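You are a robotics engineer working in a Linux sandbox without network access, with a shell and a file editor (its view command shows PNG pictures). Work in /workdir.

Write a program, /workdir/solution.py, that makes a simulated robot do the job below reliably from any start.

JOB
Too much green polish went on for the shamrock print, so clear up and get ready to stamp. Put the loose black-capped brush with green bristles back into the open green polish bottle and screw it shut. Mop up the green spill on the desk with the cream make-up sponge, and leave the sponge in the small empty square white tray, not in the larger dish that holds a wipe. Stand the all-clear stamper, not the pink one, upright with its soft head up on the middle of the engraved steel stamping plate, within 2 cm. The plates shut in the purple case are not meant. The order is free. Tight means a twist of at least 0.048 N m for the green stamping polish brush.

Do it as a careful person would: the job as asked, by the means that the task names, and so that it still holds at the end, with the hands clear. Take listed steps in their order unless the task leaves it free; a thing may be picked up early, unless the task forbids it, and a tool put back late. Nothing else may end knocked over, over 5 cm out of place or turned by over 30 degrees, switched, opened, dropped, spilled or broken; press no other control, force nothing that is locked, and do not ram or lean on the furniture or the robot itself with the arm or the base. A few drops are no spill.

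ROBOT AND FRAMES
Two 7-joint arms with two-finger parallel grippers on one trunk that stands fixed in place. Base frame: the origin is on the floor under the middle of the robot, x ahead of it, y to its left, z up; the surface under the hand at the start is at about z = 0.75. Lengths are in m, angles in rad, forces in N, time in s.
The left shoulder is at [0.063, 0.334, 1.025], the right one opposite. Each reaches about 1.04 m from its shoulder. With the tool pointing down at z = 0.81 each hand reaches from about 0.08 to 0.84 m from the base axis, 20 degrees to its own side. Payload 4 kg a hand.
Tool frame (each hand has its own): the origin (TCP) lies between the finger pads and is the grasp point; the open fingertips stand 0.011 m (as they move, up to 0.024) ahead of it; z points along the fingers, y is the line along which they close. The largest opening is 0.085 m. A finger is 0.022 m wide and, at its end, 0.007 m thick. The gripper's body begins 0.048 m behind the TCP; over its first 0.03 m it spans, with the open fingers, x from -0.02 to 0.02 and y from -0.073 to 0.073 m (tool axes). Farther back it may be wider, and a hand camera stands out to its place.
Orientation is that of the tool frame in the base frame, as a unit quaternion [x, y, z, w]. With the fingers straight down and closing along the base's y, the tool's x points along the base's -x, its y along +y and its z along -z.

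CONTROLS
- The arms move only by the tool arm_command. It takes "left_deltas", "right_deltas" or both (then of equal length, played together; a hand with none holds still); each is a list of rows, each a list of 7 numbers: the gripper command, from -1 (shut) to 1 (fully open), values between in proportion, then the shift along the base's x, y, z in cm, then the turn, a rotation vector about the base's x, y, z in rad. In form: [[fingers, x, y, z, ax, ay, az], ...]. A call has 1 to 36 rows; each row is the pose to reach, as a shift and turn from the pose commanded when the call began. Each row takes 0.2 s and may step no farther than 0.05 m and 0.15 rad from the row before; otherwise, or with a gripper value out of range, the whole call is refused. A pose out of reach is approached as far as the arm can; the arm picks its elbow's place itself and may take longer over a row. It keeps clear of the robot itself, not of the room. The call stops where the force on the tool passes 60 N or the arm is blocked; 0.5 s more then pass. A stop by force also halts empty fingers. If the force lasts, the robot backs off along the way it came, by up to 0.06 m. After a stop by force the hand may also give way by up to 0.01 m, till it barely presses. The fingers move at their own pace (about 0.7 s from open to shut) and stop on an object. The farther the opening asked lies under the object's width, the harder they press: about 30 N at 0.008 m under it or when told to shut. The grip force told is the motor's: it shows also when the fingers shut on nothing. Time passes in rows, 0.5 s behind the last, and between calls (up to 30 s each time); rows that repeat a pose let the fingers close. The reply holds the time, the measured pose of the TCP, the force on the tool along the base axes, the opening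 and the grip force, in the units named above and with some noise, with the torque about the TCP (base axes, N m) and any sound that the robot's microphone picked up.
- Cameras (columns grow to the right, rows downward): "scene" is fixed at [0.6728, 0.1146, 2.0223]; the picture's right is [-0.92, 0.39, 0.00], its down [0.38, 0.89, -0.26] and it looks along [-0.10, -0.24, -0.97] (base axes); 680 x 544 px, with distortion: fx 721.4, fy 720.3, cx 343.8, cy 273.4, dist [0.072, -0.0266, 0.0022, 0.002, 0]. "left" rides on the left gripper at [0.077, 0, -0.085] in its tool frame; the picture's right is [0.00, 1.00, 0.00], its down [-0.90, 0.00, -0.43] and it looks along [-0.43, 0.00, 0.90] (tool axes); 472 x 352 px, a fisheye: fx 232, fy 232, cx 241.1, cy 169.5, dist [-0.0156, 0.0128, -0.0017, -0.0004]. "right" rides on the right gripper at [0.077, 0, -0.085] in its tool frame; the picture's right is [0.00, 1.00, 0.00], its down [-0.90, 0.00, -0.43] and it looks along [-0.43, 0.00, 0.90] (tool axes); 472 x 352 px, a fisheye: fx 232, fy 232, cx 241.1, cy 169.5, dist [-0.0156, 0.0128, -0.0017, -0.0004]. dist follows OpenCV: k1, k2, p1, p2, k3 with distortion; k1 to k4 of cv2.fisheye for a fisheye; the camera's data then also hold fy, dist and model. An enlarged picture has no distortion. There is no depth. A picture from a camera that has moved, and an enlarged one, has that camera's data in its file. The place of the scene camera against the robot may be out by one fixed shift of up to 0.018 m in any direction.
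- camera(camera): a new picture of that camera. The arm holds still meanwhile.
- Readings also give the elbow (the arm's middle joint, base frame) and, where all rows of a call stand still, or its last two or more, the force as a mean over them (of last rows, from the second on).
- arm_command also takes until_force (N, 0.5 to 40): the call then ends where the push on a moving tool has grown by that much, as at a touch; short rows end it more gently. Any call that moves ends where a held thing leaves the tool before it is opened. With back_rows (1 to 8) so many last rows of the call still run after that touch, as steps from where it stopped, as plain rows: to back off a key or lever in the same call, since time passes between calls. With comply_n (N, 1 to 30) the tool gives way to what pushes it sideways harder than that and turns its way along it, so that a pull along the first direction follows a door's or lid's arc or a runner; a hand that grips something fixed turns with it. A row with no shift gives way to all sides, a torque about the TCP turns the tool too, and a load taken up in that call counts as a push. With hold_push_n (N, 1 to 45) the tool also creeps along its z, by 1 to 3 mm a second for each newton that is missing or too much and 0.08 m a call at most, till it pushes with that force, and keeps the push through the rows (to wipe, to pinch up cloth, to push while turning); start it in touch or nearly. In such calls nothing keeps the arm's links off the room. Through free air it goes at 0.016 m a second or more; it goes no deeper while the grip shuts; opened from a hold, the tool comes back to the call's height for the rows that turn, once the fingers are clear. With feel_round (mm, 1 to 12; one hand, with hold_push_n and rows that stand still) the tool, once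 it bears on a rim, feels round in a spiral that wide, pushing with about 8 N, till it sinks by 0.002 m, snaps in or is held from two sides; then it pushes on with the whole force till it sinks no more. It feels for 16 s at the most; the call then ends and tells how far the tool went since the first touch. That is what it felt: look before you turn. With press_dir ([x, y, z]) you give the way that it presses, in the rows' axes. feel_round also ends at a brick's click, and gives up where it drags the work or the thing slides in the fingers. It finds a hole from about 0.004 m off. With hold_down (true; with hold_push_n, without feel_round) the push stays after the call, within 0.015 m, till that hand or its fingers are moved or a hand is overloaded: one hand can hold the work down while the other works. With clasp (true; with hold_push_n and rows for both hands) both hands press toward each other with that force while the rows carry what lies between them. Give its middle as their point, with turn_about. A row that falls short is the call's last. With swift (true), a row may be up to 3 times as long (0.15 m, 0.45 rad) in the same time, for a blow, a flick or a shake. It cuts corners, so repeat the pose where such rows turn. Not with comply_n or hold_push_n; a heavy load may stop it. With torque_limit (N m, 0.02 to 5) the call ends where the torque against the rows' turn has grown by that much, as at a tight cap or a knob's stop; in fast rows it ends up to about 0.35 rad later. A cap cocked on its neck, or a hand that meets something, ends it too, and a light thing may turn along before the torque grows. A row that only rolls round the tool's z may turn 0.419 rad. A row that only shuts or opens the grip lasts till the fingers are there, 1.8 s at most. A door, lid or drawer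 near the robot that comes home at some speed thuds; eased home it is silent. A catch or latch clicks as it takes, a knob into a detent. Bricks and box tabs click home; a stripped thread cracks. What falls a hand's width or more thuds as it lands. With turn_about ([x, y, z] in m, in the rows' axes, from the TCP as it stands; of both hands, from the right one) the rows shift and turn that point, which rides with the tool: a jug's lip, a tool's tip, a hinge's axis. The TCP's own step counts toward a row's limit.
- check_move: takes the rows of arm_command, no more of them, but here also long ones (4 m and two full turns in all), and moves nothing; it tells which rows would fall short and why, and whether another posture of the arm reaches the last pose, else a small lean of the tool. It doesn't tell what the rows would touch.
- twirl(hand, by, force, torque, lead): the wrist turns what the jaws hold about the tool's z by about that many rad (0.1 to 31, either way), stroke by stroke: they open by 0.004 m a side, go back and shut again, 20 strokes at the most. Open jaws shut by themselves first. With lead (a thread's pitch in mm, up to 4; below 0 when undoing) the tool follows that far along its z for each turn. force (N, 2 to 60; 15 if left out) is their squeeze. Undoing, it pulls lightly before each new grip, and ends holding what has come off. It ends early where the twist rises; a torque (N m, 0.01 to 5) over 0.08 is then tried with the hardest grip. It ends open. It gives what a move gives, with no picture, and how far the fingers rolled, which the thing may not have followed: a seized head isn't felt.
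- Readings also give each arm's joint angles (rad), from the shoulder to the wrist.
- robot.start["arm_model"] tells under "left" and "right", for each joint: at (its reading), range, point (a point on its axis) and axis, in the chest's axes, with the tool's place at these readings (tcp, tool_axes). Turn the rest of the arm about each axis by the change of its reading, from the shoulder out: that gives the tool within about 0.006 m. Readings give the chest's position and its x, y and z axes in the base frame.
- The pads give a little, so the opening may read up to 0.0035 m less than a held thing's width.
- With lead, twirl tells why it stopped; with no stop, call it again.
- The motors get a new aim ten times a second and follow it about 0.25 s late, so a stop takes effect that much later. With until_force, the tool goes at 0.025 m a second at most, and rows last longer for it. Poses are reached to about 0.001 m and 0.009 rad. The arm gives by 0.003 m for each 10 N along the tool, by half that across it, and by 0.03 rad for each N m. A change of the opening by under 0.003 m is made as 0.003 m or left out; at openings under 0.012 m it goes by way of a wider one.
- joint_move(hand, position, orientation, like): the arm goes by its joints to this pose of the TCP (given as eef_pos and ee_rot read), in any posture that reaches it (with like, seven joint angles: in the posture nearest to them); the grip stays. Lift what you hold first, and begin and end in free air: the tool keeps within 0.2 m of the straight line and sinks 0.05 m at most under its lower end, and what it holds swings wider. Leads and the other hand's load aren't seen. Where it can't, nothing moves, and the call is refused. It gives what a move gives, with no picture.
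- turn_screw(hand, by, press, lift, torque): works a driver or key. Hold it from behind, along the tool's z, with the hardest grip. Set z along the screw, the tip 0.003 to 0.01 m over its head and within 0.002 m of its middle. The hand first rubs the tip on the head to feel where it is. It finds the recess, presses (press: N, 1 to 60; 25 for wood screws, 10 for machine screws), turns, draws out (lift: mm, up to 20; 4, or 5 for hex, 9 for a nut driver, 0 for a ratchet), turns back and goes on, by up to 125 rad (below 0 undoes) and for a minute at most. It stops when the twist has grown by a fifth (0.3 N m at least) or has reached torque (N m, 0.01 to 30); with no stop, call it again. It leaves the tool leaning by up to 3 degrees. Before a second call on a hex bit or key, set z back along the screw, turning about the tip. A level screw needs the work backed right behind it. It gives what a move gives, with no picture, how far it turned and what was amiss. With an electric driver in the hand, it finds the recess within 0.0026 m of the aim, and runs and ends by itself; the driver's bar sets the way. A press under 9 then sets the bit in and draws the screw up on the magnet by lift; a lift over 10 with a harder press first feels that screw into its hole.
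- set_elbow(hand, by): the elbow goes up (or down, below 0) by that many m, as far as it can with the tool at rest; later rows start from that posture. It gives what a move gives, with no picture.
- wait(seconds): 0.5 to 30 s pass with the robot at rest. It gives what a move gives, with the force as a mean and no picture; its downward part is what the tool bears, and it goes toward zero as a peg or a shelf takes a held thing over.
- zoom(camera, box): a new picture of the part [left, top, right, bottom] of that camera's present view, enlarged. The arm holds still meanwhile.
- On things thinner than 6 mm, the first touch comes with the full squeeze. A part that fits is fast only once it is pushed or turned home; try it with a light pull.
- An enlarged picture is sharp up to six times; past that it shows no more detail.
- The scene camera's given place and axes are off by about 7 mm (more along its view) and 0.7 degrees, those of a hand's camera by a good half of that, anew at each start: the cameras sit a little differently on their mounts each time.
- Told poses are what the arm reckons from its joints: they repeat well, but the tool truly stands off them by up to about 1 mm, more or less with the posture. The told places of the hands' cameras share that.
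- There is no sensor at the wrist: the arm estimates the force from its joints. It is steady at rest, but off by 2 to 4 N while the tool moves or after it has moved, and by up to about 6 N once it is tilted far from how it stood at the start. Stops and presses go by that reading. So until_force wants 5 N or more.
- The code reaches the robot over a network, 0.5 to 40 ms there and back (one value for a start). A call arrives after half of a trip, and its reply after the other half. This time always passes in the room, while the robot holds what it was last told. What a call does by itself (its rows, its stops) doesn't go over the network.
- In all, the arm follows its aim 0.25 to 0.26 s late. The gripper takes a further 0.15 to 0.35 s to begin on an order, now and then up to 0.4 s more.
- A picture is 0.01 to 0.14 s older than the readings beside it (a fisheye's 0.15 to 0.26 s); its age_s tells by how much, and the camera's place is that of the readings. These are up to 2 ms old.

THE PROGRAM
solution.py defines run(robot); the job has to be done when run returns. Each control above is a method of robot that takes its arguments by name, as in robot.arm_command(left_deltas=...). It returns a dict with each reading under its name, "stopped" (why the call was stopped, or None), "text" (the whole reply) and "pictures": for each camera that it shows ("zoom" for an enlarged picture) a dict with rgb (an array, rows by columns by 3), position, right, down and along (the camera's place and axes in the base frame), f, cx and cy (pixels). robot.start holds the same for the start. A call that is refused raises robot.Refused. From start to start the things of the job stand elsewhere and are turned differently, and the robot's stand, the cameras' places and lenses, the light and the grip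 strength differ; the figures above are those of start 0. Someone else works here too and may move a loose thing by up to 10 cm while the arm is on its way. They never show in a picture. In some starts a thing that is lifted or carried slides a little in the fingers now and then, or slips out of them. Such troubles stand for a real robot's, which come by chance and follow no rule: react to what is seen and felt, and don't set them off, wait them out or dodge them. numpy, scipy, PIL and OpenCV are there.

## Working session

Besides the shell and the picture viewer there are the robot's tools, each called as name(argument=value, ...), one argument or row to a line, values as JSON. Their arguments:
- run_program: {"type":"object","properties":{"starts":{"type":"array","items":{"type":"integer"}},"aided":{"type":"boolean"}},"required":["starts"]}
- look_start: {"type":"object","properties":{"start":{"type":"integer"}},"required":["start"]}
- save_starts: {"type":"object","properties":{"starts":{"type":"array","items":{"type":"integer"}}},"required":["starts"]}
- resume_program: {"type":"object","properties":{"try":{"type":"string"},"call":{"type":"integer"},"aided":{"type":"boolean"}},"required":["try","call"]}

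Start 0 reads:
clock: 0.0
left_eef_pos: [0.3748, 0.0318, 1.0511]
left_ee_rot: [0.0, 1.0, 0.0, 0.0]
left_wrist_force: [0.0, 0.0, 0.0]
left_moment: [0.0, 0.0, 0.0]
left_opening: 0.0853
left_grip_force: 0.1
left_joint angles: [0.688, 0.309, -0.094, 1.473, 0.03, 1.361, 2.358]
left_elbow: [0.1622, 0.254, 1.4261]
right_eef_pos: [0.4978, -0.3957, 1.0778]
right_ee_rot: [-0.001, 1.0, 0.0, 0.002]
right_wrist_force: [0.0, 0.0, 0.0]
right_moment: [0.0, 0.0, 0.0]
right_opening: 0.0853
right_grip_force: 0.0
right_joint angles: [0.578, 0.471, 1.182, 1.405, -0.435, 1.546, -2.569]
right_elbow: [0.229, -0.2312, 1.397]
chest position: [-0.0001, -0.0002, 1.0248]
chest axes: [[1.0, -0.0002, 0.0], [0.0002, 1.0, 0.0], [0.0, 0.0, 1.0]]
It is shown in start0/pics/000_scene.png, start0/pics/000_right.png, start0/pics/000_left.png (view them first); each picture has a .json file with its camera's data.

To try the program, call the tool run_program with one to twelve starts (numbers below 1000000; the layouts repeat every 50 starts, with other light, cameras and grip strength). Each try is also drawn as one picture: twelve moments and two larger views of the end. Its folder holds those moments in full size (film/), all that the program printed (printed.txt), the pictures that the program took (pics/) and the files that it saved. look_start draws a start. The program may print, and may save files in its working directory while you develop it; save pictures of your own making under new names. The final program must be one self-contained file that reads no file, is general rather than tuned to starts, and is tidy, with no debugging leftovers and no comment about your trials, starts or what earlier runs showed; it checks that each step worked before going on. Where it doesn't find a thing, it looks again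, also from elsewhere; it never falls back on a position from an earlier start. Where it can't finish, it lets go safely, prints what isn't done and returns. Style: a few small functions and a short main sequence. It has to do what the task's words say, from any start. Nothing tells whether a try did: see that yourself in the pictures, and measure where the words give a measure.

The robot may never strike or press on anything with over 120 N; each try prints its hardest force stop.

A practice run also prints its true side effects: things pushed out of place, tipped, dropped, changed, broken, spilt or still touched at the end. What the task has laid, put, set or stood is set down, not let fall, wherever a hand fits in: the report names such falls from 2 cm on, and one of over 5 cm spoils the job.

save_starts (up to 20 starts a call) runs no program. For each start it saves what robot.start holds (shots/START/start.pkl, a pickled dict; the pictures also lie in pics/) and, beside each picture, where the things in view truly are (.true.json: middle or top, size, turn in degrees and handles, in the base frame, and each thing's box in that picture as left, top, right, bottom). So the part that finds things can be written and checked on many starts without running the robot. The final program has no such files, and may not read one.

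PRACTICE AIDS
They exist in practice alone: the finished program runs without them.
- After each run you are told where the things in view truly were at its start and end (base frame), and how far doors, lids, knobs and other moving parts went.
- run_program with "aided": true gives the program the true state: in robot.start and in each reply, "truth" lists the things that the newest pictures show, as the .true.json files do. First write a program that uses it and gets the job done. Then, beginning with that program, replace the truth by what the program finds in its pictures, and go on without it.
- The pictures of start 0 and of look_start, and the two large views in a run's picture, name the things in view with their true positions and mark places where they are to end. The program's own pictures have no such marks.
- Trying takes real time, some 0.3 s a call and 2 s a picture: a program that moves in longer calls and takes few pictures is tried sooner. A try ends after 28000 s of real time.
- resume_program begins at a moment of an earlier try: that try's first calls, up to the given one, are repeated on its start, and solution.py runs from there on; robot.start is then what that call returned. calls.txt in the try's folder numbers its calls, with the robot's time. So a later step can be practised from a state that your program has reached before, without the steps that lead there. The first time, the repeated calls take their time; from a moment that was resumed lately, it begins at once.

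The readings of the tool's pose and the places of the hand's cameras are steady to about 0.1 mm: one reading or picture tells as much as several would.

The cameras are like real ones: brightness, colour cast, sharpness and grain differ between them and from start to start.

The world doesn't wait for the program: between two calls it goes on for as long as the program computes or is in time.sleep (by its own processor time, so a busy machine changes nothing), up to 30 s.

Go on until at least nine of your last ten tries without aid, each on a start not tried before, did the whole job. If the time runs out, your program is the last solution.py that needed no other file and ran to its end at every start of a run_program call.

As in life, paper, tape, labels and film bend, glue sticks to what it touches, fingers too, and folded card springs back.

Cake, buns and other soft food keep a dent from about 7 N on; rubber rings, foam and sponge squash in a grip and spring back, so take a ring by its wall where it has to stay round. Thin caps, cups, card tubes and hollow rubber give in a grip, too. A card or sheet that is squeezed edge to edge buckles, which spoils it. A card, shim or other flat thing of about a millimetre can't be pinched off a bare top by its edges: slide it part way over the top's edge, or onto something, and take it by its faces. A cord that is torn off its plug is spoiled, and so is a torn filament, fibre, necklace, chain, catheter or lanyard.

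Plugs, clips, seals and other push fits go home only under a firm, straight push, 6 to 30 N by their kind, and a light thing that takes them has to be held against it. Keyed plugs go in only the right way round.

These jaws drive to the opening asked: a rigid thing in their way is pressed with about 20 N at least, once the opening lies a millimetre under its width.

```bash
cd /workdir; ls -laR . | head -50; cat start0/pics/*.json; nproc; free -g; python3 -c "import cv2, numpy, scipy; print(cv2.__version__, numpy.__version__, scipy.__version__)"; pip list 2>/dev/null
```

```text
.:
total 16
drwxr-xr-x  4 agent agent 4096 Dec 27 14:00 .
drwxr-xr-x 22 root  root  4096 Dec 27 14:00 ..
drwxr-xr-x  2 agent agent 4096 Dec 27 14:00 pics
drwxr-xr-x  3 agent agent 4096 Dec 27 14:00 start0

./pics:
total 8
drwxr-xr-x 2 agent agent 4096 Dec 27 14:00 .
drwxr-xr-x 4 agent agent 4096 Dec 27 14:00 ..

./start0:
total 12
drwxr-xr-x 3 agent agent 4096 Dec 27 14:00 .
drwxr-xr-x 4 agent agent 4096 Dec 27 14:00 ..
drwxr-xr-x 2 agent agent 4096 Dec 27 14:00 pics

./start0/pics:
total 1060
drwxr-xr-x 2 agent agent   4096 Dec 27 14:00 .
drwxr-xr-x 3 agent agent   4096 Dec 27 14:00 ..
-rw-r--r-- 1 agent agent    273 Jan  1  1970 000_left.json
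-rw-r--r-- 1 agent agent 246796 Jan  1  1970 000_left.png
-rw-r--r-- 1 agent agent    274 Jan  1  1970 000_right.json
-rw-r--r-- 1 agent agent 262202 Jan  1  1970 000_right.png
-rw-r--r-- 1 agent agent    273 Jan  1  1970 000_scene.json
-rw-r--r-- 1 agent agent 546045 Jan  1  1970 000_scene.png
{"position": [0.2974, 0.032, 1.1366], "right": [-0.0004, 1.0, 0.0022], "down": [0.9016, -0.0006, 0.4327], "along": [0.4327, 0.0021, -0.9016], "f": 232.0, "cx": 241.1, "cy": 169.5, "fy": 232.0, "dist": [-0.0156, 0.0128, -0.0017, -0.0004], "model": "fisheye", "age_s": 0.231}{"position": [0.4199, -0.3956, 1.1628], "right": [-0.0014, 1.0, 0.0022], "down": [0.9001, 0.0003, 0.4356], "along": [0.4356, 0.0027, -0.9001], "f": 232.0, "cx": 241.1, "cy": 169.5, "fy": 232.0, "dist": [-0.0156, 0.0128, -0.0017, -0.0004], "model": "fisheye", "age_s": 0.198}{"position": [0.6728, 0.1146, 2.0223], "right": [-0.9194, 0.3933, 0.0], "down": [0.3802, 0.8888, -0.2557], "along": [-0.1006, -0.2351, -0.9667], "f": 721.4, "cx": 343.8, "cy": 273.4, "fy": 720.3, "dist": [0.072, -0.0266, 0.0022, 0.002, 0], "model": "radial", "age_s": 0.05}2
               total        used        free      shared  buff/cache   available
Mem:               3           0           3           0           0           3
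Swap:              0           0           0
4.12.0 2.3.5 1.16.1
```

View /workdir/start0/pics/000_scene.png

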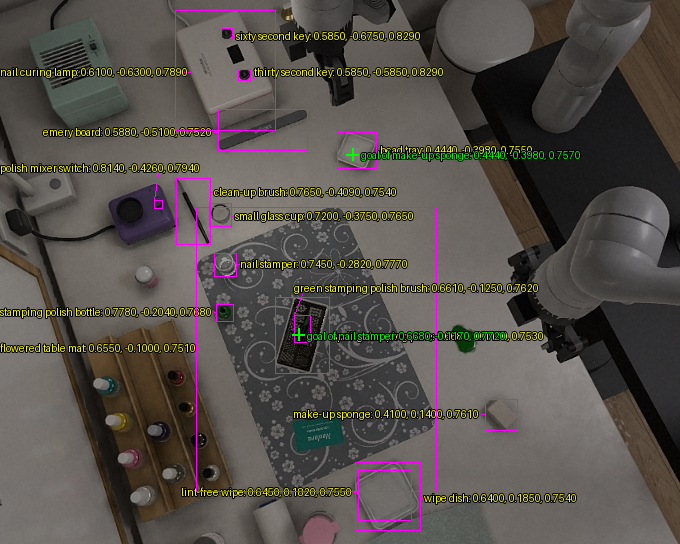

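View /workdir/start0/pics/000_right.png

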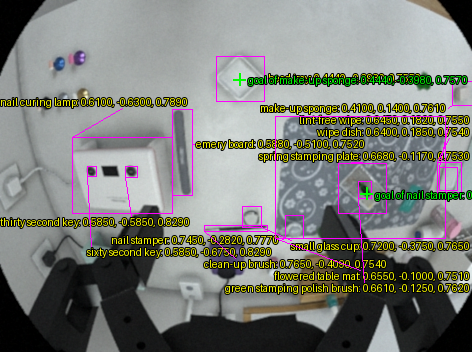

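View /workdir/start0/pics/000_left.png

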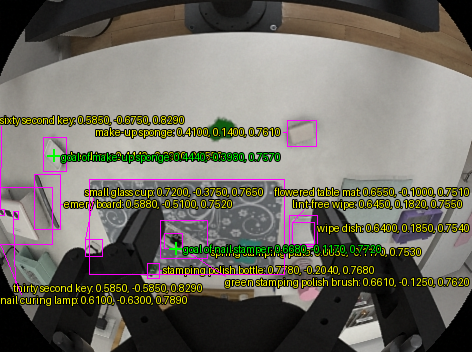

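save_starts(
  starts=[0,1,2,3,4,5,6,7,8,9,10,11,12,13,14,15,16,17,18,19],
)

```text
shots/0: start.pkl, pics/000_scene.true.json, pics/000_right.true.json, pics/000_left.true.json
shots/1: start.pkl, pics/000_scene.true.json, pics/000_right.true.json, pics/000_left.true.json
shots/2: start.pkl, pics/000_scene.true.json, pics/000_right.true.json, pics/000_left.true.json
shots/3: start.pkl, pics/000_scene.true.json, pics/000_right.true.json, pics/000_left.true.json
shots/4: start.pkl, pics/000_scene.true.json, pics/000_right.true.json, pics/000_left.true.json
shots/5: start.pkl, pics/000_scene.true.json, pics/000_right.true.json, pics/000_left.true.json
shots/6: start.pkl, pics/000_scene.true.json, pics/000_right.true.json, pics/000_left.true.json
shots/7: start.pkl, pics/000_scene.true.json, pics/000_right.true.json, pics/000_left.true.json
shots/8: start.pkl, pics/000_scene.true.json, pics/000_right.true.json, pics/000_left.true.json
shots/9: start.pkl, pics/000_scene.true.json, pics/000_right.true.json, pics/000_left.true.json
shots/10: start.pkl, pics/000_scene.true.json, pics/000_right.true.json, pics/000_left.true.json
shots/11: start.pkl, pics/000_scene.true.json, pics/000_right.true.json, pics/000_left.true.json
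shots/12: start.pkl, pics/000_scene.true.json, pics/000_right.true.json, pics/000_left.true.json
shots/13: start.pkl, pics/000_scene.true.json, pics/000_right.true.json, pics/000_left.true.json
shots/14: start.pkl, pics/000_scene.true.json, pics/000_right.true.json, pics/000_left.true.json
shots/15: start.pkl, pics/000_scene.true.json, pics/000_right.true.json, pics/000_left.true.json
shots/16: start.pkl, pics/000_scene.true.json, pics/000_right.true.json, pics/000_left.true.json
shots/17: start.pkl, pics/000_scene.true.json, pics/000_right.true.json, pics/000_left.true.json
shots/18: start.pkl, pics/000_scene.true.json, pics/000_right.true.json, pics/000_left.true.json
shots/19: start.pkl, pics/000_scene.true.json, pics/000_right.true.json, pics/000_left.true.json
```

```bash
cd /workdir; ls -R shots/0; python3 -c "
import json,pickle
for c in ['scene','left','right']:
    print(c)
    d=json.load(open(f'shots/0/pics/000_{c}.true.json'))
    for t in d if isinstance(d,list) else d.items(): print(t)
s=pickle.load(open('shots/0/start.pkl','rb'))
for k,v in s.items():
    if k=='pictures':
        for c,p in v.items(): print(c,{a:(b if a!='rgb' else b.shape) for a,b in p.items()})
    else: print(k,v)
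"
```

```text
shots/0:
pics
start.pkl

shots/0/pics:
000_left.json
000_left.png
000_left.true.json
000_right.json
000_right.png
000_right.true.json
000_scene.json
000_scene.png
000_scene.true.json
scene
('time_s', 0.0)
('things', [{'name': 'stamping polish bottle', 'centre': [0.778, -0.204, 0.768], 'size': [0.026, 0.026, 0.034], 'yaw': 81.0, 'tilt': 0, 'foot_top_z': [0.752, 0.785], 'box': [216, 304, 233, 321]}, {'name': 'make-up sponge', 'centre': [0.41, 0.14, 0.761], 'corners': [[0.43, 0.125, 0.759], [0.416, 0.164, 0.765], [0.39, 0.155, 0.757], [0.405, 0.116, 0.764]], 'top_z': 0.772, 'box': [485, 399, 517, 430]}, {'name': 'bead tray', 'centre': [0.444, -0.398, 0.755], 'size': [0.06, 0.06, 0.011], 'yaw': -135.0, 'tilt': 0, 'foot_top_z': [0.75, 0.761], 'box': [337, 132, 376, 168]}, {'name': 'nail stamper', 'centre': [0.745, -0.282, 0.777], 'size': [0.032, 0.032, 0.05], 'yaw': 9.0, 'tilt': 0, 'foot_top_z': [0.752, 0.802], 'box': [214, 253, 236, 276]}, {'name': 'spring stamping plate', 'centre': [0.668, -0.117, 0.753], 'size': [0.125, 0.065, 0.002], 'yaw': -128.0, 'tilt': 0, 'foot_top_z': [0.752, 0.754], 'box': [275, 297, 329, 373]}, {'name': 'thirty second key', 'centre': [0.585, -0.585, 0.829], 'handles': [[0.585, -0.585, 0.83]], 'moves': 'slides', 'axis': [0.0, 0.0, -1.0], 'now': -0.0, 'shut_open': [0.0, 0.002], 'box': [238, 69, 250, 80]}, {'name': 'emery board', 'centre': [0.588, -0.51, 0.752], 'size': [0.178, 0.019, 0.004], 'yaw': 0.0, 'tilt': 0, 'foot_top_z': [0.75, 0.754], 'box': [218, 109, 307, 150]}, {'name': 'nail curing lamp', 'centre': [0.61, -0.63, 0.789], 'size': [0.182, 0.127, 0.078], 'yaw': -90.0, 'tilt': 0, 'foot_top_z': [0.75, 0.828], 'box': [175, 10, 275, 130]}, {'name': 'sixty second key', 'centre': [0.585, -0.675, 0.829], 'handles': [[0.585, -0.675, 0.83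]], 'moves': 'slides', 'axis': [0.0, 0.0, -1.0], 'now': -0.0, 'shut_open': [0.0, 0.002], 'box': [221, 28, 232, 39]}, {'name': 'small glass cup', 'centre': [0.72, -0.375, 0.765], 'size': [0.036, 0.035, 0.03], 'yaw': -90.0, 'tilt': 0, 'foot_top_z': [0.75, 0.78], 'box': [209, 203, 231, 226]}, {'name': 'clean-up brush', 'centre': [0.765, -0.409, 0.754], 'size': [0.142, 0.008, 0.008], 'yaw': -86.0, 'tilt': 9, 'foot_top_z': [0.749, 0.759], 'box': [176, 178, 210, 244]}, {'name': 'polish mixer switch', 'centre': [0.814, -0.426, 0.794], 'handles': [[0.814, -0.426, 0.796]], 'moves': 'slides', 'axis': [0.0, -1.0, 0.0], 'now': 0.0, 'shut_open': [0.0, 0.009], 'box': [154, 200, 162, 208]}, {'name': 'wipe dish', 'centre': [0.64, 0.185, 0.754], 'size': [0.085, 0.085, 0.008], 'yaw': -86.0, 'tilt': 0, 'foot_top_z': [0.75, 0.758], 'box': [355, 462, 420, 530]}, {'name': 'lint-free wipe', 'centre': [0.645, 0.182, 0.755], 'corners': [[0.68, 0.154, 0.755], [0.67, 0.213, 0.755], [0.609, 0.211, 0.755], [0.619, 0.152, 0.755]], 'top_z': 0.755, 'own_corners': [[0.609, 0.211, 0.755], [0.619, 0.152, 0.755], [0.68, 0.154, 0.755], [0.67, 0.213, 0.755]], 'lies_open': 1.0, 'box': [358, 470, 411, 520]}, {'name': 'flowered table mat', 'centre': [0.655, -0.1, 0.751], 'size': [0.435, 0.285, 0.002], 'yaw': -90.0, 'tilt': 0, 'foot_top_z': [0.75, 0.752], 'box': [196, 207, 436, 491]}, {'name': 'green stamping polish brush', 'centre': [0.661, -0.125, 0.762], 'size': [0.015, 0.015, 0.048], 'yaw': 115.0, 'tilt': 90, 'foot_top_z': [0.754, 0.769], 'box': [294, 315, 310, 342]}])
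left
('time_s', 0.0)
('things', [{'name': 'stamping polish bottle', 'centre': [0.778, -0.204, 0.768], 'size': [0.026, 0.026, 0.034], 'yaw': 81.0, 'tilt': 0, 'foot_top_z': [0.752, 0.785], 'box': [147, 263, 159, 278]}, {'name': 'make-up sponge', 'centre': [0.41, 0.14, 0.761], 'corners': [[0.43, 0.125, 0.759], [0.416, 0.164, 0.765], [0.39, 0.155, 0.757], [0.405, 0.116, 0.764]], 'top_z': 0.772, 'box': [287, 120, 316, 146]}, {'name': 'bead tray', 'centre': [0.444, -0.398, 0.755], 'size': [0.06, 0.06, 0.011], 'yaw': -135.0, 'tilt': 0, 'foot_top_z': [0.75, 0.761], 'box': [43, 137, 66, 171]}, {'name': 'nail stamper', 'centre': [0.745, -0.282, 0.777], 'size': [0.032, 0.032, 0.05], 'yaw': 9.0, 'tilt': 0, 'foot_top_z': [0.752, 0.802]}, {'name': 'spring stamping plate', 'centre': [0.668, -0.117, 0.753], 'size': [0.125, 0.065, 0.002], 'yaw': -128.0, 'tilt': 0, 'foot_top_z': [0.752, 0.754], 'box': [160, 220, 207, 258]}, {'name': 'thirty second key', 'centre': [0.585, -0.585, 0.829], 'handles': [[0.585, -0.585, 0.83]], 'moves': 'slides', 'axis': [0.0, 0.0, -1.0], 'now': -0.0, 'shut_open': [0.0, 0.002], 'box': [13, 211, 18, 219]}, {'name': 'emery board', 'centre': [0.588, -0.51, 0.752], 'size': [0.178, 0.019, 0.004], 'yaw': 0.0, 'tilt': 0, 'foot_top_z': [0.75, 0.754], 'box': [34, 174, 60, 229]}, {'name': 'nail curing lamp', 'centre': [0.61, -0.63, 0.789], 'size': [0.182, 0.127, 0.078], 'yaw': -90.0, 'tilt': 0, 'foot_top_z': [0.75, 0.828], 'box': [-9, 187, 52, 244]}, {'name': 'sixty second key', 'centre': [0.585, -0.675, 0.829], 'handles': [[0.585, -0.675, 0.83]], 'moves': 'slides', 'axis': [0.0, 0.0, -1.0], 'now': -0.0, 'shut_open': [0.0, 0.002], 'box': [-1, 209, 4, 215]}, {'name': 'small glass cup', 'centre': [0.72, -0.375, 0.765], 'size': [0.036, 0.035, 0.03], 'yaw': -90.0, 'tilt': 0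, 'foot_top_z': [0.75, 0.78], 'box': [85, 239, 102, 256]}, {'name': 'clean-up brush', 'centre': [0.765, -0.409, 0.754], 'size': [0.142, 0.008, 0.008], 'yaw': -86.0, 'tilt': 9, 'foot_top_z': [0.749, 0.759]}, {'name': 'polish mixer switch', 'centre': [0.814, -0.426, 0.794], 'handles': [[0.814, -0.426, 0.796]], 'moves': 'slides', 'axis': [0.0, -1.0, 0.0], 'now': 0.0, 'shut_open': [0.0, 0.009]}, {'name': 'wipe dish', 'centre': [0.64, 0.185, 0.754], 'size': [0.085, 0.085, 0.008], 'yaw': -86.0, 'tilt': 0, 'foot_top_z': [0.75, 0.758], 'box': [289, 215, 317, 246]}, {'name': 'lint-free wipe', 'centre': [0.645, 0.182, 0.755], 'corners': [[0.68, 0.154, 0.755], [0.67, 0.213, 0.755], [0.609, 0.211, 0.755], [0.619, 0.152, 0.755]], 'top_z': 0.755, 'own_corners': [[0.609, 0.211, 0.755], [0.619, 0.152, 0.755], [0.68, 0.154, 0.755], [0.67, 0.213, 0.755]], 'lies_open': 1.0, 'box': [292, 222, 314, 244]}, {'name': 'flowered table mat', 'centre': [0.655, -0.1, 0.751], 'size': [0.435, 0.285, 0.002], 'yaw': -90.0, 'tilt': 0, 'foot_top_z': [0.75, 0.752], 'box': [89, 179, 284, 274]}, {'name': 'green stamping polish brush', 'centre': [0.661, -0.125, 0.762], 'size': [0.015, 0.015, 0.048], 'yaw': 115.0, 'tilt': 90, 'foot_top_z': [0.754, 0.769], 'box': [164, 233, 182, 248]}])
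right
('time_s', 0.0)
('things', [{'name': 'stamping polish bottle', 'centre': [0.778, -0.204, 0.768], 'size': [0.026, 0.026, 0.034], 'yaw': 81.0, 'tilt': 0, 'foot_top_z': [0.752, 0.785]}, {'name': 'make-up sponge', 'centre': [0.41, 0.14, 0.761], 'corners': [[0.43, 0.125, 0.759], [0.416, 0.164, 0.765], [0.39, 0.155, 0.757], [0.405, 0.116, 0.764]], 'top_z': 0.772, 'box': [452, 81, 472, 105]}, {'name': 'bead tray', 'centre': [0.444, -0.398, 0.755], 'size': [0.06, 0.06, 0.011], 'yaw': -135.0, 'tilt': 0, 'foot_top_z': [0.75, 0.761], 'box': [216, 56, 264, 101]}, {'name': 'nail stamper', 'centre': [0.745, -0.282, 0.777], 'size': [0.032, 0.032, 0.05], 'yaw': 9.0, 'tilt': 0, 'foot_top_z': [0.752, 0.802], 'box': [285, 215, 303, 238]}, {'name': 'spring stamping plate', 'centre': [0.668, -0.117, 0.753], 'size': [0.125, 0.065, 0.002], 'yaw': -128.0, 'tilt': 0, 'foot_top_z': [0.752, 0.754], 'box': [338, 163, 386, 213]}, {'name': 'thirty second key', 'centre': [0.585, -0.585, 0.829], 'handles': [[0.585, -0.585, 0.83]], 'moves': 'slides', 'axis': [0.0, 0.0, -1.0], 'now': -0.0, 'shut_open': [0.0, 0.002], 'box': [125, 166, 137, 177]}, {'name': 'emery board', 'centre': [0.588, -0.51, 0.752], 'size': [0.178, 0.019, 0.004], 'yaw': 0.0, 'tilt': 0, 'foot_top_z': [0.75, 0.754], 'box': [172, 109, 192, 195]}, {'name': 'nail curing lamp', 'centre': [0.61, -0.63, 0.789], 'size': [0.182, 0.127, 0.078], 'yaw': -90.0, 'tilt': 0, 'foot_top_z': [0.75, 0.828], 'box': [72, 137, 172, 213]}, {'name': 'sixty second key', 'centre': [0.585, -0.675, 0.829], 'handles': [[0.585, -0.675, 0.83]], 'moves': 'slides', 'axis': [0.0, 0.0, -1.0], 'now': -0.0, 'shut_open': [0.0, 0.002], 'box': [87, 166, 96, 176]}, {'name': 'small glass cup', 'centre': [0.72, -0.375, 0.765], 'size': [0.036, 0.035, 0.03], 'yaw': -90.0, 'tilt':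 0, 'foot_top_z': [0.75, 0.78], 'box': [242, 206, 261, 227]}, {'name': 'clean-up brush', 'centre': [0.765, -0.409, 0.754], 'size': [0.142, 0.008, 0.008], 'yaw': -86.0, 'tilt': 9, 'foot_top_z': [0.749, 0.759], 'box': [204, 225, 267, 231]}, {'name': 'polish mixer switch', 'centre': [0.814, -0.426, 0.794], 'handles': [[0.814, -0.426, 0.796]], 'moves': 'slides', 'axis': [0.0, -1.0, 0.0], 'now': 0.0, 'shut_open': [0.0, 0.009]}, {'name': 'wipe dish', 'centre': [0.64, 0.185, 0.754], 'size': [0.085, 0.085, 0.008], 'yaw': -86.0, 'tilt': 0, 'foot_top_z': [0.75, 0.758], 'box': [437, 162, 461, 192]}, {'name': 'lint-free wipe', 'centre': [0.645, 0.182, 0.755], 'corners': [[0.68, 0.154, 0.755], [0.67, 0.213, 0.755], [0.609, 0.211, 0.755], [0.619, 0.152, 0.755]], 'top_z': 0.755, 'own_corners': [[0.609, 0.211, 0.755], [0.619, 0.152, 0.755], [0.68, 0.154, 0.755], [0.67, 0.213, 0.755]], 'lies_open': 1.0, 'box': [439, 167, 457, 190]}, {'name': 'flowered table mat', 'centre': [0.655, -0.1, 0.751], 'size': [0.435, 0.285, 0.002], 'yaw': -90.0, 'tilt': 0, 'foot_top_z': [0.75, 0.752], 'box': [275, 116, 445, 238]}, {'name': 'green stamping polish brush', 'centre': [0.661, -0.125, 0.762], 'size': [0.015, 0.015, 0.048], 'yaw': 115.0, 'tilt': 90, 'foot_top_z': [0.754, 0.769], 'box': [358, 181, 371, 198]}])
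stopped None
text clock: 0.0
left_eef_pos: [0.3748, 0.0318, 1.0511]
left_ee_rot: [0.0, 1.0, 0.0, 0.0]
left_wrist_force: [0.0, 0.0, 0.0]
left_moment: [0.0, 0.0, 0.0]
left_opening: 0.0853
left_grip_force: 0.1
left_joint angles: [0.688, 0.309, -0.094, 1.473, 0.03, 1.361, 2.358]
left_elbow: [0.1622, 0.254, 1.4261]
right_eef_pos: [0.4978, -0.3957, 1.0778]
right_ee_rot: [-0.001, 1.0, 0.0, 0.002]
right_wrist_force: [0.0, 0.0, 0.0]
right_moment: [0.0, 0.0, 0.0]
right_opening: 0.0853
right_grip_force: 0.0
right_joint angles: [0.578, 0.471, 1.182, 1.405, -0.435, 1.546, -2.569]
right_elbow: [0.229, -0.2312, 1.397]
chest position: [-0.0001, -0.0002, 1.0248]
chest axes: [[1.0, -0.0002, 0.0], [0.0002, 1.0, 0.0], [0.0, 0.0, 1.0]]
clock 0.0
left_eef_pos [0.3748, 0.0318, 1.0511]
left_ee_rot [0.0, 1.0, 0.0, 0.0]
left_wrist_force [0.0, 0.0, 0.0]
left_moment [0.0, 0.0, 0.0]
left_opening 0.0853
left_grip_force 0.1
left_joint angles [0.688, 0.309, -0.094, 1.473, 0.03, 1.361, 2.358]
left_elbow [0.1622, 0.254, 1.4261]
right_eef_pos [0.4978, -0.3957, 1.0778]
right_ee_rot [-0.001, 1.0, 0.0, 0.002]
right_wrist_force [0.0, 0.0, 0.0]
right_moment [0.0, 0.0, 0.0]
right_opening 0.0853
right_grip_force 0.0
right_joint angles [0.578, 0.471, 1.182, 1.405, -0.435, 1.546, -2.569]
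right_elbow [0.229, -0.2312, 1.397]
chest position [-0.0001, -0.0002, 1.0248]
chest axes [[1.0, -0.0002, 0.0], [0.0002, 1.0, 0.0], [0.0, 0.0, 1.0]]
scene {'position': array([0.6728, 0.1146, 2.0223]), 'right': array([-0.9194,  0.3933,  0.    ]), 'down': array([ 0.3802,  0.8888, -0.2557]), 'along': array([-0.1006, -0.2351, -0.9667]), 'f': 721.4, 'cx': 343.8, 'cy': 273.4, 'fy': 720.3, 'dist': array([ 0.072 , -0.0266,  0.0022,  0.002 ,  0.    ]), 'model': 'radial', 'age_s': 0.05, 'rgb': (544, 680, 3)}
right {'position': array([ 0.4199, -0.3956,  1.1628]), 'right': array([-0.0014,  1.    ,  0.0022]), 'down': array([9.001e-01, 3.000e-04, 4.356e-01]), 'along': array([ 0.4356,  0.0027, -0.9001]), 'f': 232.0, 'cx': 241.1, 'cy': 169.5, 'fy': 232.0, 'dist': array([-0.0156,  0.0128, -0.0017, -0.0004]), 'model': 'fisheye', 'age_s': 0.198, 'rgb': (352, 472, 3)}
left {'position': array([0.2974, 0.032 , 1.1366]), 'right': array([-4.0e-04,  1.0e+00,  2.2e-03]), 'down': array([ 9.016e-01, -6.000e-04,  4.327e-01]), 'along': array([ 0.4327,  0.0021, -0.9016]), 'f': 232.0, 'cx': 241.1, 'cy': 169.5, 'fy': 232.0, 'dist': array([-0.0156,  0.0128, -0.0017, -0.0004]), 'model': 'fisheye', 'age_s': 0.231, 'rgb': (352, 472, 3)}
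arm_model {'left': {'at': [0.68731, 0.30805, -0.09372, 1.47358, 0.02897, 1.36118, 2.35881], 'range': [[-3.05433, 3.05433], [-2.19911, 2.19911], [-3.05433, 3.05433], [0.03491, 2.53073], [-3.05433, 3.05433], [-2.04204, 2.04204], [-3.05433, 3.05433]], 'point': [[0.06, 0.33, -0.1284], [0.0634, 0.3342, 0.0], [0.1168, 0.2986, 0.2005], [0.1616, 0.2536, 0.4011], [0.3017, 0.1053, 0.358], [0.3751, 0.0321, 0.3359], [0.375, 0.032, 0.1685]], 'axis': [[0.0, 0.0, -1.0], [0.6344, 0.773, 0.0], [0.2344, -0.1924, 0.9529], [0.7005, 0.713, -0.0284], [0.6936, -0.6897, -0.2079], [0.7051, 0.7091, 0.0], [0.0, -0.0001, -1.0]], 'slides': [False, False, False, False, False, False, False], 'tcp': [0.375, 0.0319, 0.0264], 'tool_axes': [[-1.0, -0.0002, 0.0], [-0.0002, 1.0, -0.0001], [0.0, -0.0001, -1.0]]}, 'right': {'at': [0.5777, 0.47089, 1.18089, 1.40482, -0.43476, 1.54566, -2.56878], 'range': [[-3.05433, 3.05433], [-2.19911, 2.19911], [-3.05433, 3.05433], [0.03491, 2.53073], [-3.05433, 3.05433], [-2.04204, 2.04204], [-3.05433, 3.05433]], 'point': [[0.06, -0.33, -0.1284], [0.0629, -0.3345, 0.0], [0.1464, -0.2877, 0.1875], [0.2294, -0.2307, 0.3723], [0.4078, -0.3385, 0.3649], [0.4969, -0.3957, 0.3625], [0.4975, -0.3955, 0.195]], 'axis': [[0.0, 0.0, 1.0], [-0.5461, 0.8377, 0.0], [-0.3801, -0.2478, -0.8911], [0.483, 0.7685, -0.4197], [-0.8408, 0.5408, 0.0228], [0.541, 0.841, 0.0016], [-0.0029, 0.0, 1.0]], 'slides': [False, False, False, False, False, False, False], 'tcp': [0.4979, -0.3955, 0.053], 'tool_axes': [[-1.0, -0.0011, -0.0029], [-0.0011, 1.0, 0.0], [0.0029, 0.0, -1.0]]}}
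```

View /workdir/shots/0/pics/000_scene.png

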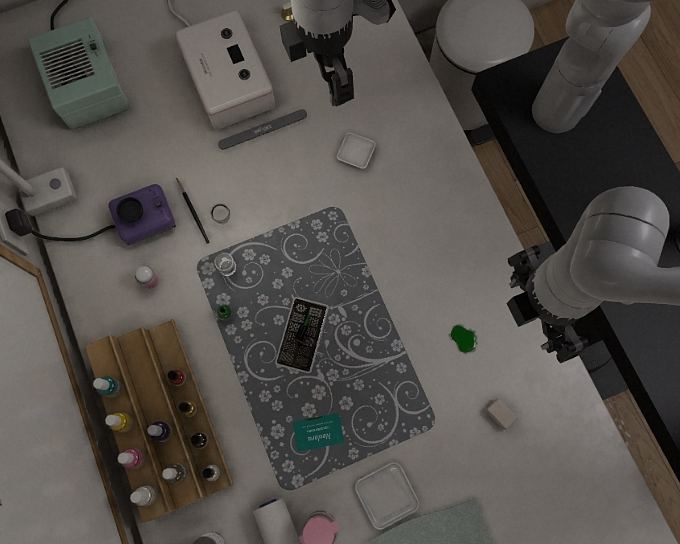

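save_starts(
  starts=[20,21,22,23,24,25,26,27,28,29,30,31,32,33,34,35,36,37,38,39],
)

```text
shots/20: start.pkl, pics/000_scene.true.json, pics/000_right.true.json, pics/000_left.true.json
shots/21: start.pkl, pics/000_scene.true.json, pics/000_right.true.json, pics/000_left.true.json
shots/22: start.pkl, pics/000_scene.true.json, pics/000_right.true.json, pics/000_left.true.json
shots/23: start.pkl, pics/000_scene.true.json, pics/000_right.true.json, pics/000_left.true.json
shots/24: start.pkl, pics/000_scene.true.json, pics/000_right.true.json, pics/000_left.true.json
shots/25: start.pkl, pics/000_scene.true.json, pics/000_right.true.json, pics/000_left.true.json
shots/26: start.pkl, pics/000_scene.true.json, pics/000_right.true.json, pics/000_left.true.json
shots/27: start.pkl, pics/000_scene.true.json, pics/000_right.true.json, pics/000_left.true.json
shots/28: start.pkl, pics/000_scene.true.json, pics/000_right.true.json, pics/000_left.true.json
shots/29: start.pkl, pics/000_scene.true.json, pics/000_right.true.json, pics/000_left.true.json
shots/30: start.pkl, pics/000_scene.true.json, pics/000_right.true.json, pics/000_left.true.json
shots/31: start.pkl, pics/000_scene.true.json, pics/000_right.true.json, pics/000_left.true.json
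shots/32: start.pkl, pics/000_scene.true.json, pics/000_right.true.json, pics/000_left.true.json
shots/33: start.pkl, pics/000_scene.true.json, pics/000_right.true.json, pics/000_left.true.json
shots/34: start.pkl, pics/000_scene.true.json, pics/000_right.true.json, pics/000_left.true.json
shots/35: start.pkl, pics/000_scene.true.json, pics/000_right.true.json, pics/000_left.true.json
shots/36: start.pkl, pics/000_scene.true.json, pics/000_right.true.json, pics/000_left.true.json
shots/37: start.pkl, pics/000_scene.true.json, pics/000_right.true.json, pics/000_left.true.json
shots/38: start.pkl, pics/000_scene.true.json, pics/000_right.true.json, pics/000_left.true.json
shots/39: start.pkl, pics/000_scene.true.json, pics/000_right.true.json, pics/000_left.true.json
```

```bash
cd /workdir; mkdir -p view; cat > montage.py <<'E'
import sys,cv2,numpy as np
def montage(ims,cols,labels=None):
    h=max(i.shape[0] for i in ims); w=max(i.shape[1] for i in ims)
    rows=(len(ims)+cols-1)//cols
    M=np.zeros((rows*h,cols*w,3),np.uint8)
    for k,i in enumerate(ims):
        if i.ndim==2: i=cv2.cvtColor(i,cv2.COLOR_GRAY2BGR)
        r,c=divmod(k,cols); M[r*h:r*h+i.shape[0],c*w:c*w+i.shape[1]]=i
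        if labels: cv2.putText(M,str(labels[k]),(c*w+3,r*h+14),0,0.5,(0,255,255),1)
    return M
if __name__=='__main__':
    out=sys.argv[1]; cols=int(sys.argv[2]); fs=sys.argv[3:]
    cv2.imwrite(out,montage([cv2.imread(f) for f in fs],cols,[f[-28:] for f in fs]))
E
python3 montage.py view/m1.png 3 shots/{1,2,3,4,5,6}/pics/000_scene.png
python3 montage.py view/m2.png 3 shots/{7,8,9,10,11,12}/pics/000_scene.png
python3 -c "
import json,pickle
for s in range(20):
    T={}
    for c in ['scene','left','right']:
        for t in json.load(open(f'shots/{s}/pics/000_{c}.true.json'))['things']: T[t['name']]=t
    st=pickle.load(open(f'shots/{s}/start.pkl','rb'))
    print(s, st['left_eef_pos'],st['right_eef_pos'],st['pictures']['scene']['position'])
    for n,t in T.items():
        if any(k in n for k in ['stamp','sponge','tray','green']): print('   ',n,t['centre'],t.get('size'),t.get('yaw'),t.get('tilt'),t.get('foot_top_z'))
"
```

```text
0 [0.3748, 0.0318, 1.0511] [0.4978, -0.3957, 1.0778] [0.6728 0.1146 2.0223]
    stamping polish bottle [0.778, -0.204, 0.768] [0.026, 0.026, 0.034] 81.0 0 [0.752, 0.785]
    make-up sponge [0.41, 0.14, 0.761] None None None None
    bead tray [0.444, -0.398, 0.755] [0.06, 0.06, 0.011] -135.0 0 [0.75, 0.761]
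    nail stamper [0.745, -0.282, 0.777] [0.032, 0.032, 0.05] 9.0 0 [0.752, 0.802]
    spring stamping plate [0.668, -0.117, 0.753] [0.125, 0.065, 0.002] -128.0 0 [0.752, 0.754]
    green stamping polish brush [0.661, -0.125, 0.762] [0.015, 0.015, 0.048] 115.0 90 [0.754, 0.769]
1 [0.4335, 0.1529, 1.0838] [0.4878, -0.24, 0.9984] [ 0.8316 -0.063   1.6885]
    stamping polish bottle [0.687, -0.229, 0.768] [0.026, 0.026, 0.034] 2.0 0 [0.752, 0.785]
    make-up sponge [0.51, 0.19, 0.761] None None None None
    bead tray [0.463, -0.366, 0.755] [0.06, 0.06, 0.011] 77.0 0 [0.75, 0.761]
    nail stamper [0.678, -0.059, 0.777] [0.032, 0.032, 0.05] -160.0 0 [0.752, 0.802]
    spring stamping plate [0.768, -0.067, 0.753] [0.125, 0.065, 0.002] -128.0 0 [0.752, 0.754]
    green stamping polish brush [0.761, -0.075, 0.762] [0.015, 0.015, 0.048] 116.0 90 [0.754, 0.769]
2 [0.4395, 0.1351, 1.0478] [0.4817, -0.2514, 1.0229] [0.6626 0.1134 1.6859]
    stamping polish bottle [0.66, -0.298, 0.768] [0.026, 0.026, 0.034] 64.0 0 [0.752, 0.785]
    make-up sponge [0.51, 0.14, 0.761] None None None None
    bead tray [0.433, -0.259, 0.755] [0.06, 0.06, 0.011] -166.0 0 [0.75, 0.761]
    nail stamper [0.627, -0.203, 0.777] [0.032, 0.032, 0.05] -70.0 0 [0.752, 0.802]
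    spring stamping plate [0.768, -0.117, 0.753] [0.125, 0.065, 0.002] -128.0 0 [0.752, 0.754]
    green stamping polish brush [0.761, -0.125, 0.762] [0.015, 0.015, 0.048] 116.0 90 [0.754, 0.769]
3 [0.529, 0.1236, 1.0275] [0.4123, -0.2035, 1.0825] [ 0.6832 -0.1439  1.6594]
    stamping polish bottle [0.656, -0.233, 0.768] [0.026, 0.026, 0.034] 18.0 0 [0.752, 0.785]
    make-up sponge [0.41, 0.14, 0.761] None None None None
    bead tray [0.424, -0.131, 0.755] [0.06, 0.06, 0.011] 17.0 0 [0.75, 0.761]
    nail stamper [0.529, -0.089, 0.777] [0.032, 0.032, 0.05] -18.0 0 [0.752, 0.802]
    spring stamping plate [0.668, -0.117, 0.753] [0.125, 0.065, 0.002] -128.0 0 [0.752, 0.754]
    green stamping polish brush [0.661, -0.125, 0.762] [0.015, 0.015, 0.048] 116.0 90 [0.754, 0.769]
    white stamping polish brush [0.89, 0.04, 0.786] [0.015, 0.015, 0.048] -102.0 0 [0.762, 0.81]
4 [0.4244, 0.177, 1.0802] [0.4872, -0.2404, 1.042] [ 0.3227 -0.0082  1.7548]
    stamping polish bottle [0.614, -0.013, 0.768] [0.026, 0.026, 0.034] 13.0 0 [0.752, 0.785]
    make-up sponge [0.46, 0.14, 0.761] None None None None
    bead tray [0.323, -0.07, 0.755] [0.06, 0.06, 0.011] 101.0 0 [0.75, 0.761]
    nail stamper [0.586, -0.109, 0.777] [0.032, 0.032, 0.05] -10.0 0 [0.752, 0.802]
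    spring stamping plate [0.718, -0.117, 0.753] [0.125, 0.065, 0.002] -128.0 0 [0.752, 0.754]
    green stamping polish brush [0.711, -0.125, 0.762] [0.015, 0.015, 0.048] 116.0 90 [0.754, 0.769]
5 [0.4529, 0.0819, 1.0756] [0.4956, -0.3837, 1.0012] [ 0.6172 -0.1127  1.7212]
    stamping polish bottle [0.769, -0.28, 0.768] [0.026, 0.026, 0.034] -164.0 0 [0.752, 0.785]
    make-up sponge [0.46, 0.09, 0.761] None None None None
    bead tray [0.331, -0.244, 0.755] [0.06, 0.06, 0.011] 48.0 0 [0.75, 0.761]
    nail stamper [0.819, -0.086, 0.777] [0.032, 0.032, 0.05] -122.0 0 [0.752, 0.802]
    spring stamping plate [0.718, -0.167, 0.753] [0.125, 0.065, 0.002] -128.0 0 [0.752, 0.754]
    green stamping polish brush [0.711, -0.175, 0.762] [0.015, 0.015, 0.048] 115.0 90 [0.754, 0.769]
6 [0.5234, 0.1478, 1.0099] [0.5241, -0.3899, 1.0264] [ 0.5452 -0.0573  1.7425]
    stamping polish bottle [0.781, -0.147, 0.768] [0.026, 0.026, 0.034] 49.0 0 [0.752, 0.785]
    make-up sponge [0.46, 0.14, 0.761] None None None None
    bead tray [0.327, -0.3, 0.755] [0.06, 0.06, 0.011] 31.0 0 [0.75, 0.761]
    nail stamper [0.668, -0.25, 0.777] [0.032, 0.032, 0.05] -156.0 0 [0.752, 0.802]
    spring stamping plate [0.718, -0.117, 0.753] [0.125, 0.065, 0.002] -128.0 0 [0.752, 0.754]
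7 [0.4524, 0.0813, 1.0651] [0.4843, -0.2464, 1.0062] [ 0.5157 -0.3217  2.094 ]
    stamping polish bottle [0.59, -0.204, 0.768] [0.026, 0.026, 0.034] -61.0 0 [0.752, 0.785]
    make-up sponge [0.46, 0.19, 0.761] None None None None
    bead tray [0.36, -0.387, 0.755] [0.06, 0.06, 0.011] -168.0 0 [0.75, 0.761]
    nail stamper [0.618, -0.142, 0.777] [0.032, 0.032, 0.05] -91.0 0 [0.752, 0.802]
    spring stamping plate [0.718, -0.067, 0.753] [0.125, 0.065, 0.002] -128.0 0 [0.752, 0.754]
    green stamping polish brush [0.711, -0.075, 0.762] [0.015, 0.015, 0.048] 116.0 90 [0.754, 0.769]
8 [0.5164, 0.1699, 1.0135] [0.4948, -0.2974, 1.0073] [ 0.6512 -0.1572  1.7778]
    stamping polish bottle [0.849, -0.304, 0.768] [0.026, 0.026, 0.034] 163.0 0 [0.752, 0.785]
    make-up sponge [0.51, 0.14, 0.761] None None None None
    bead tray [0.411, -0.149, 0.755] [0.06, 0.06, 0.011] 121.0 0 [0.75, 0.761]
    nail stamper [0.755, -0.008, 0.777] [0.032, 0.032, 0.05] 157.0 0 [0.752, 0.802]
    spring stamping plate [0.768, -0.117, 0.753] [0.125, 0.065, 0.002] -128.0 0 [0.752, 0.754]
    green stamping polish brush [0.761, -0.125, 0.762] [0.015, 0.015, 0.048] 115.0 90 [0.754, 0.769]
9 [0.5216, 0.1533, 0.9899] [0.5489, -0.3249, 0.9825] [ 0.5545 -0.1526  1.6719]
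    stamping polish bottle [0.576, -0.049, 0.768] [0.026, 0.026, 0.034] 72.0 0 [0.752, 0.785]
    make-up sponge [0.46, 0.19, 0.761] None None None None
    bead tray [0.516, -0.279, 0.755] [0.06, 0.06, 0.011] -9.0 0 [0.75, 0.761]
    nail stamper [0.726, -0.163, 0.777] [0.032, 0.032, 0.05] 99.0 0 [0.752, 0.802]
    spring stamping plate [0.718, -0.067, 0.753] [0.125, 0.065, 0.002] -128.0 0 [0.752, 0.754]
10 [0.5289, 0.1246, 1.0052] [0.4752, -0.2637, 1.0517] [ 0.5504 -0.0769  1.7534]
    stamping polish bottle [0.643, -0.002, 0.768] [0.026, 0.026, 0.034] 99.0 0 [0.752, 0.785]
    make-up sponge [0.46, 0.19, 0.761] None None None None
    bead tray [0.355, -0.276, 0.755] [0.06, 0.06, 0.011] -157.0 0 [0.75, 0.761]
    nail stamper [0.782, -0.189, 0.777] [0.032, 0.032, 0.05] -120.0 0 [0.752, 0.802]
    spring stamping plate [0.718, -0.067, 0.753] [0.125, 0.065, 0.002] -128.0 0 [0.752, 0.754]
    green stamping polish brush [0.711, -0.075, 0.762] [0.015, 0.015, 0.048] 116.0 90 [0.754, 0.769]
11 [0.4423, 0.1263, 1.0417] [0.4719, -0.2688, 1.0705] [ 0.7707 -0.0418  1.6967]
    stamping polish bottle [0.628, 0.004, 0.768] [0.026, 0.026, 0.034] 143.0 0 [0.752, 0.785]
    make-up sponge [0.41, 0.14, 0.761] None None None None
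    bead tray [0.329, -0.234, 0.755] [0.06, 0.06, 0.011] -65.0 0 [0.75, 0.761]
    nail stamper [0.778, -0.216, 0.777] [0.032, 0.032, 0.05] 159.0 0 [0.752, 0.802]
    spring stamping plate [0.668, -0.117, 0.753] [0.125, 0.065, 0.002] -128.0 0 [0.752, 0.754]
    green stamping polish brush [0.661, -0.125, 0.762] [0.015, 0.015, 0.048] 115.0 90 [0.754, 0.769]
12 [0.4446, 0.1164, 1.0637] [0.4625, -0.2853, 1.0587] [ 0.6672 -0.1129  1.6776]
    stamping polish bottle [0.543, -0.201, 0.768] [0.026, 0.026, 0.034] -59.0 0 [0.752, 0.785]
    make-up sponge [0.41, 0.14, 0.761] None None None None
    bead tray [0.351, -0.207, 0.755] [0.06, 0.06, 0.011] -62.0 0 [0.75, 0.761]
    nail stamper [0.631, 0.013, 0.777] [0.032, 0.032, 0.05] 126.0 0 [0.752, 0.802]
    spring stamping plate [0.668, -0.117, 0.753] [0.125, 0.065, 0.002] -128.0 0 [0.752, 0.754]
    green stamping polish brush [0.661, -0.125, 0.762] [0.015, 0.015, 0.048] 116.0 90 [0.754, 0.769]
13 [0.4456, 0.1138, 1.0685] [0.5535, -0.3742, 0.9985] [ 0.7499 -0.0297  1.6528]
    stamping polish bottle [0.676, 0.037, 0.768] [0.026, 0.026, 0.034] 115.0 0 [0.752, 0.785]
    make-up sponge [0.46, 0.14, 0.761] None None None None
    bead tray [0.519, -0.202, 0.755] [0.06, 0.06, 0.011] 108.0 0 [0.75, 0.761]
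    nail stamper [0.747, -0.271, 0.777] [0.032, 0.032, 0.05] 127.0 0 [0.752, 0.802]
    spring stamping plate [0.718, -0.117, 0.753] [0.125, 0.065, 0.002] -128.0 0 [0.752, 0.754]
    green stamping polish brush [0.711, -0.125, 0.762] [0.015, 0.015, 0.048] 116.0 90 [0.754, 0.769]
14 [0.5356, 0.0925, 1.0148] [0.5474, -0.3846, 0.9953] [ 0.756  -0.0554  1.6326]
    stamping polish bottle [0.634, -0.122, 0.768] [0.026, 0.026, 0.034] -124.0 0 [0.752, 0.785]
    make-up sponge [0.46, 0.14, 0.761] None None None None
    bead tray [0.516, -0.362, 0.755] [0.06, 0.06, 0.011] 41.0 0 [0.75, 0.761]
    nail stamper [0.637, -0.281, 0.777] [0.032, 0.032, 0.05] -179.0 0 [0.752, 0.802]
    spring stamping plate [0.718, -0.117, 0.753] [0.125, 0.065, 0.002] -128.0 0 [0.752, 0.754]
15 [0.4502, 0.0929, 1.0304] [0.4981, -0.3556, 1.0673] [ 7.0940e-01 -9.0000e-04  1.7063e+00]
    stamping polish bottle [0.596, -0.028, 0.768] [0.026, 0.026, 0.034] -54.0 0 [0.752, 0.785]
    make-up sponge [0.46, 0.09, 0.761] None None None None
    bead tray [0.375, -0.381, 0.755] [0.06, 0.06, 0.011] -60.0 0 [0.75, 0.761]
    nail stamper [0.822, -0.259, 0.777] [0.032, 0.032, 0.05] 11.0 0 [0.752, 0.802]
    spring stamping plate [0.718, -0.167, 0.753] [0.125, 0.065, 0.002] -128.0 0 [0.752, 0.754]
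    green stamping polish brush [0.711, -0.175, 0.762] [0.015, 0.015, 0.048] 116.0 90 [0.754, 0.769]
16 [0.4483, 0.1032, 1.0867] [0.4896, -0.3079, 1.0552] [ 0.6557 -0.149   1.6806]
    stamping polish bottle [0.622, -0.06, 0.768] [0.026, 0.026, 0.034] 58.0 0 [0.752, 0.785]
    make-up sponge [0.46, 0.14, 0.761] None None None None
    bead tray [0.481, -0.396, 0.755] [0.06, 0.06, 0.011] -70.0 0 [0.75, 0.761]
    nail stamper [0.669, -0.283, 0.777] [0.032, 0.032, 0.05] 91.0 0 [0.752, 0.802]
    spring stamping plate [0.718, -0.117, 0.753] [0.125, 0.065, 0.002] -128.0 0 [0.752, 0.754]
    green stamping polish brush [0.711, -0.125, 0.762] [0.015, 0.015, 0.048] 116.0 90 [0.754, 0.769]
17 [0.5258, 0.1377, 0.9856] [0.4439, -0.3132, 1.0513] [ 0.7757 -0.1681  1.6953]
    stamping polish bottle [0.658, -0.216, 0.768] [0.026, 0.026, 0.034] 107.0 0 [0.752, 0.785]
    make-up sponge [0.51, 0.14, 0.761] None None None None
    bead tray [0.485, -0.347, 0.755] [0.06, 0.06, 0.011] 134.0 0 [0.75, 0.761]
    nail stamper [0.855, -0.164, 0.777] [0.032, 0.032, 0.05] 137.0 0 [0.752, 0.802]
    spring stamping plate [0.768, -0.117, 0.753] [0.125, 0.065, 0.002] -128.0 0 [0.752, 0.754]
    green stamping polish brush [0.761, -0.125, 0.762] [0.015, 0.015, 0.048] 116.0 90 [0.754, 0.769]
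18 [0.5308, 0.1169, 0.995] [0.4661, -0.279, 1.0359] [ 0.8047 -0.323   1.6843]
    stamping polish bottle [0.664, -0.04, 0.768] [0.026, 0.026, 0.034] -177.0 0 [0.752, 0.785]
    make-up sponge [0.51, 0.09, 0.761] None None None None
    bead tray [0.445, -0.367, 0.755] [0.06, 0.06, 0.011] 49.0 0 [0.75, 0.761]
    nail stamper [0.824, -0.347, 0.777] [0.032, 0.032, 0.05] -54.0 0 [0.752, 0.802]
    spring stamping plate [0.768, -0.167, 0.753] [0.125, 0.065, 0.002] -128.0 0 [0.752, 0.754]
    green stamping polish brush [0.761, -0.175, 0.762] [0.015, 0.015, 0.048] 116.0 90 [0.754, 0.769]
19 [0.4294, 0.1629, 1.0757] [0.4729, -0.3362, 1.0366] [ 0.1942 -0.2381  1.6707]
    stamping polish bottle [0.606, -0.189, 0.768] [0.026, 0.026, 0.034] 48.0 0 [0.752, 0.785]
    make-up sponge [0.41, 0.14, 0.761] None None None None
    bead tray [0.336, -0.139, 0.755] [0.06, 0.06, 0.011] 0.0 0 [0.75, 0.761]
    nail stamper [0.545, -0.131, 0.777] [0.032, 0.032, 0.05] -94.0 0 [0.752, 0.802]
    spring stamping plate [0.668, -0.117, 0.753] [0.125, 0.065, 0.002] -128.0 0 [0.752, 0.754]
    green stamping polish brush [0.661, -0.125, 0.762] [0.015, 0.015, 0.048] 116.0 90 [0.754, 0.769]
```

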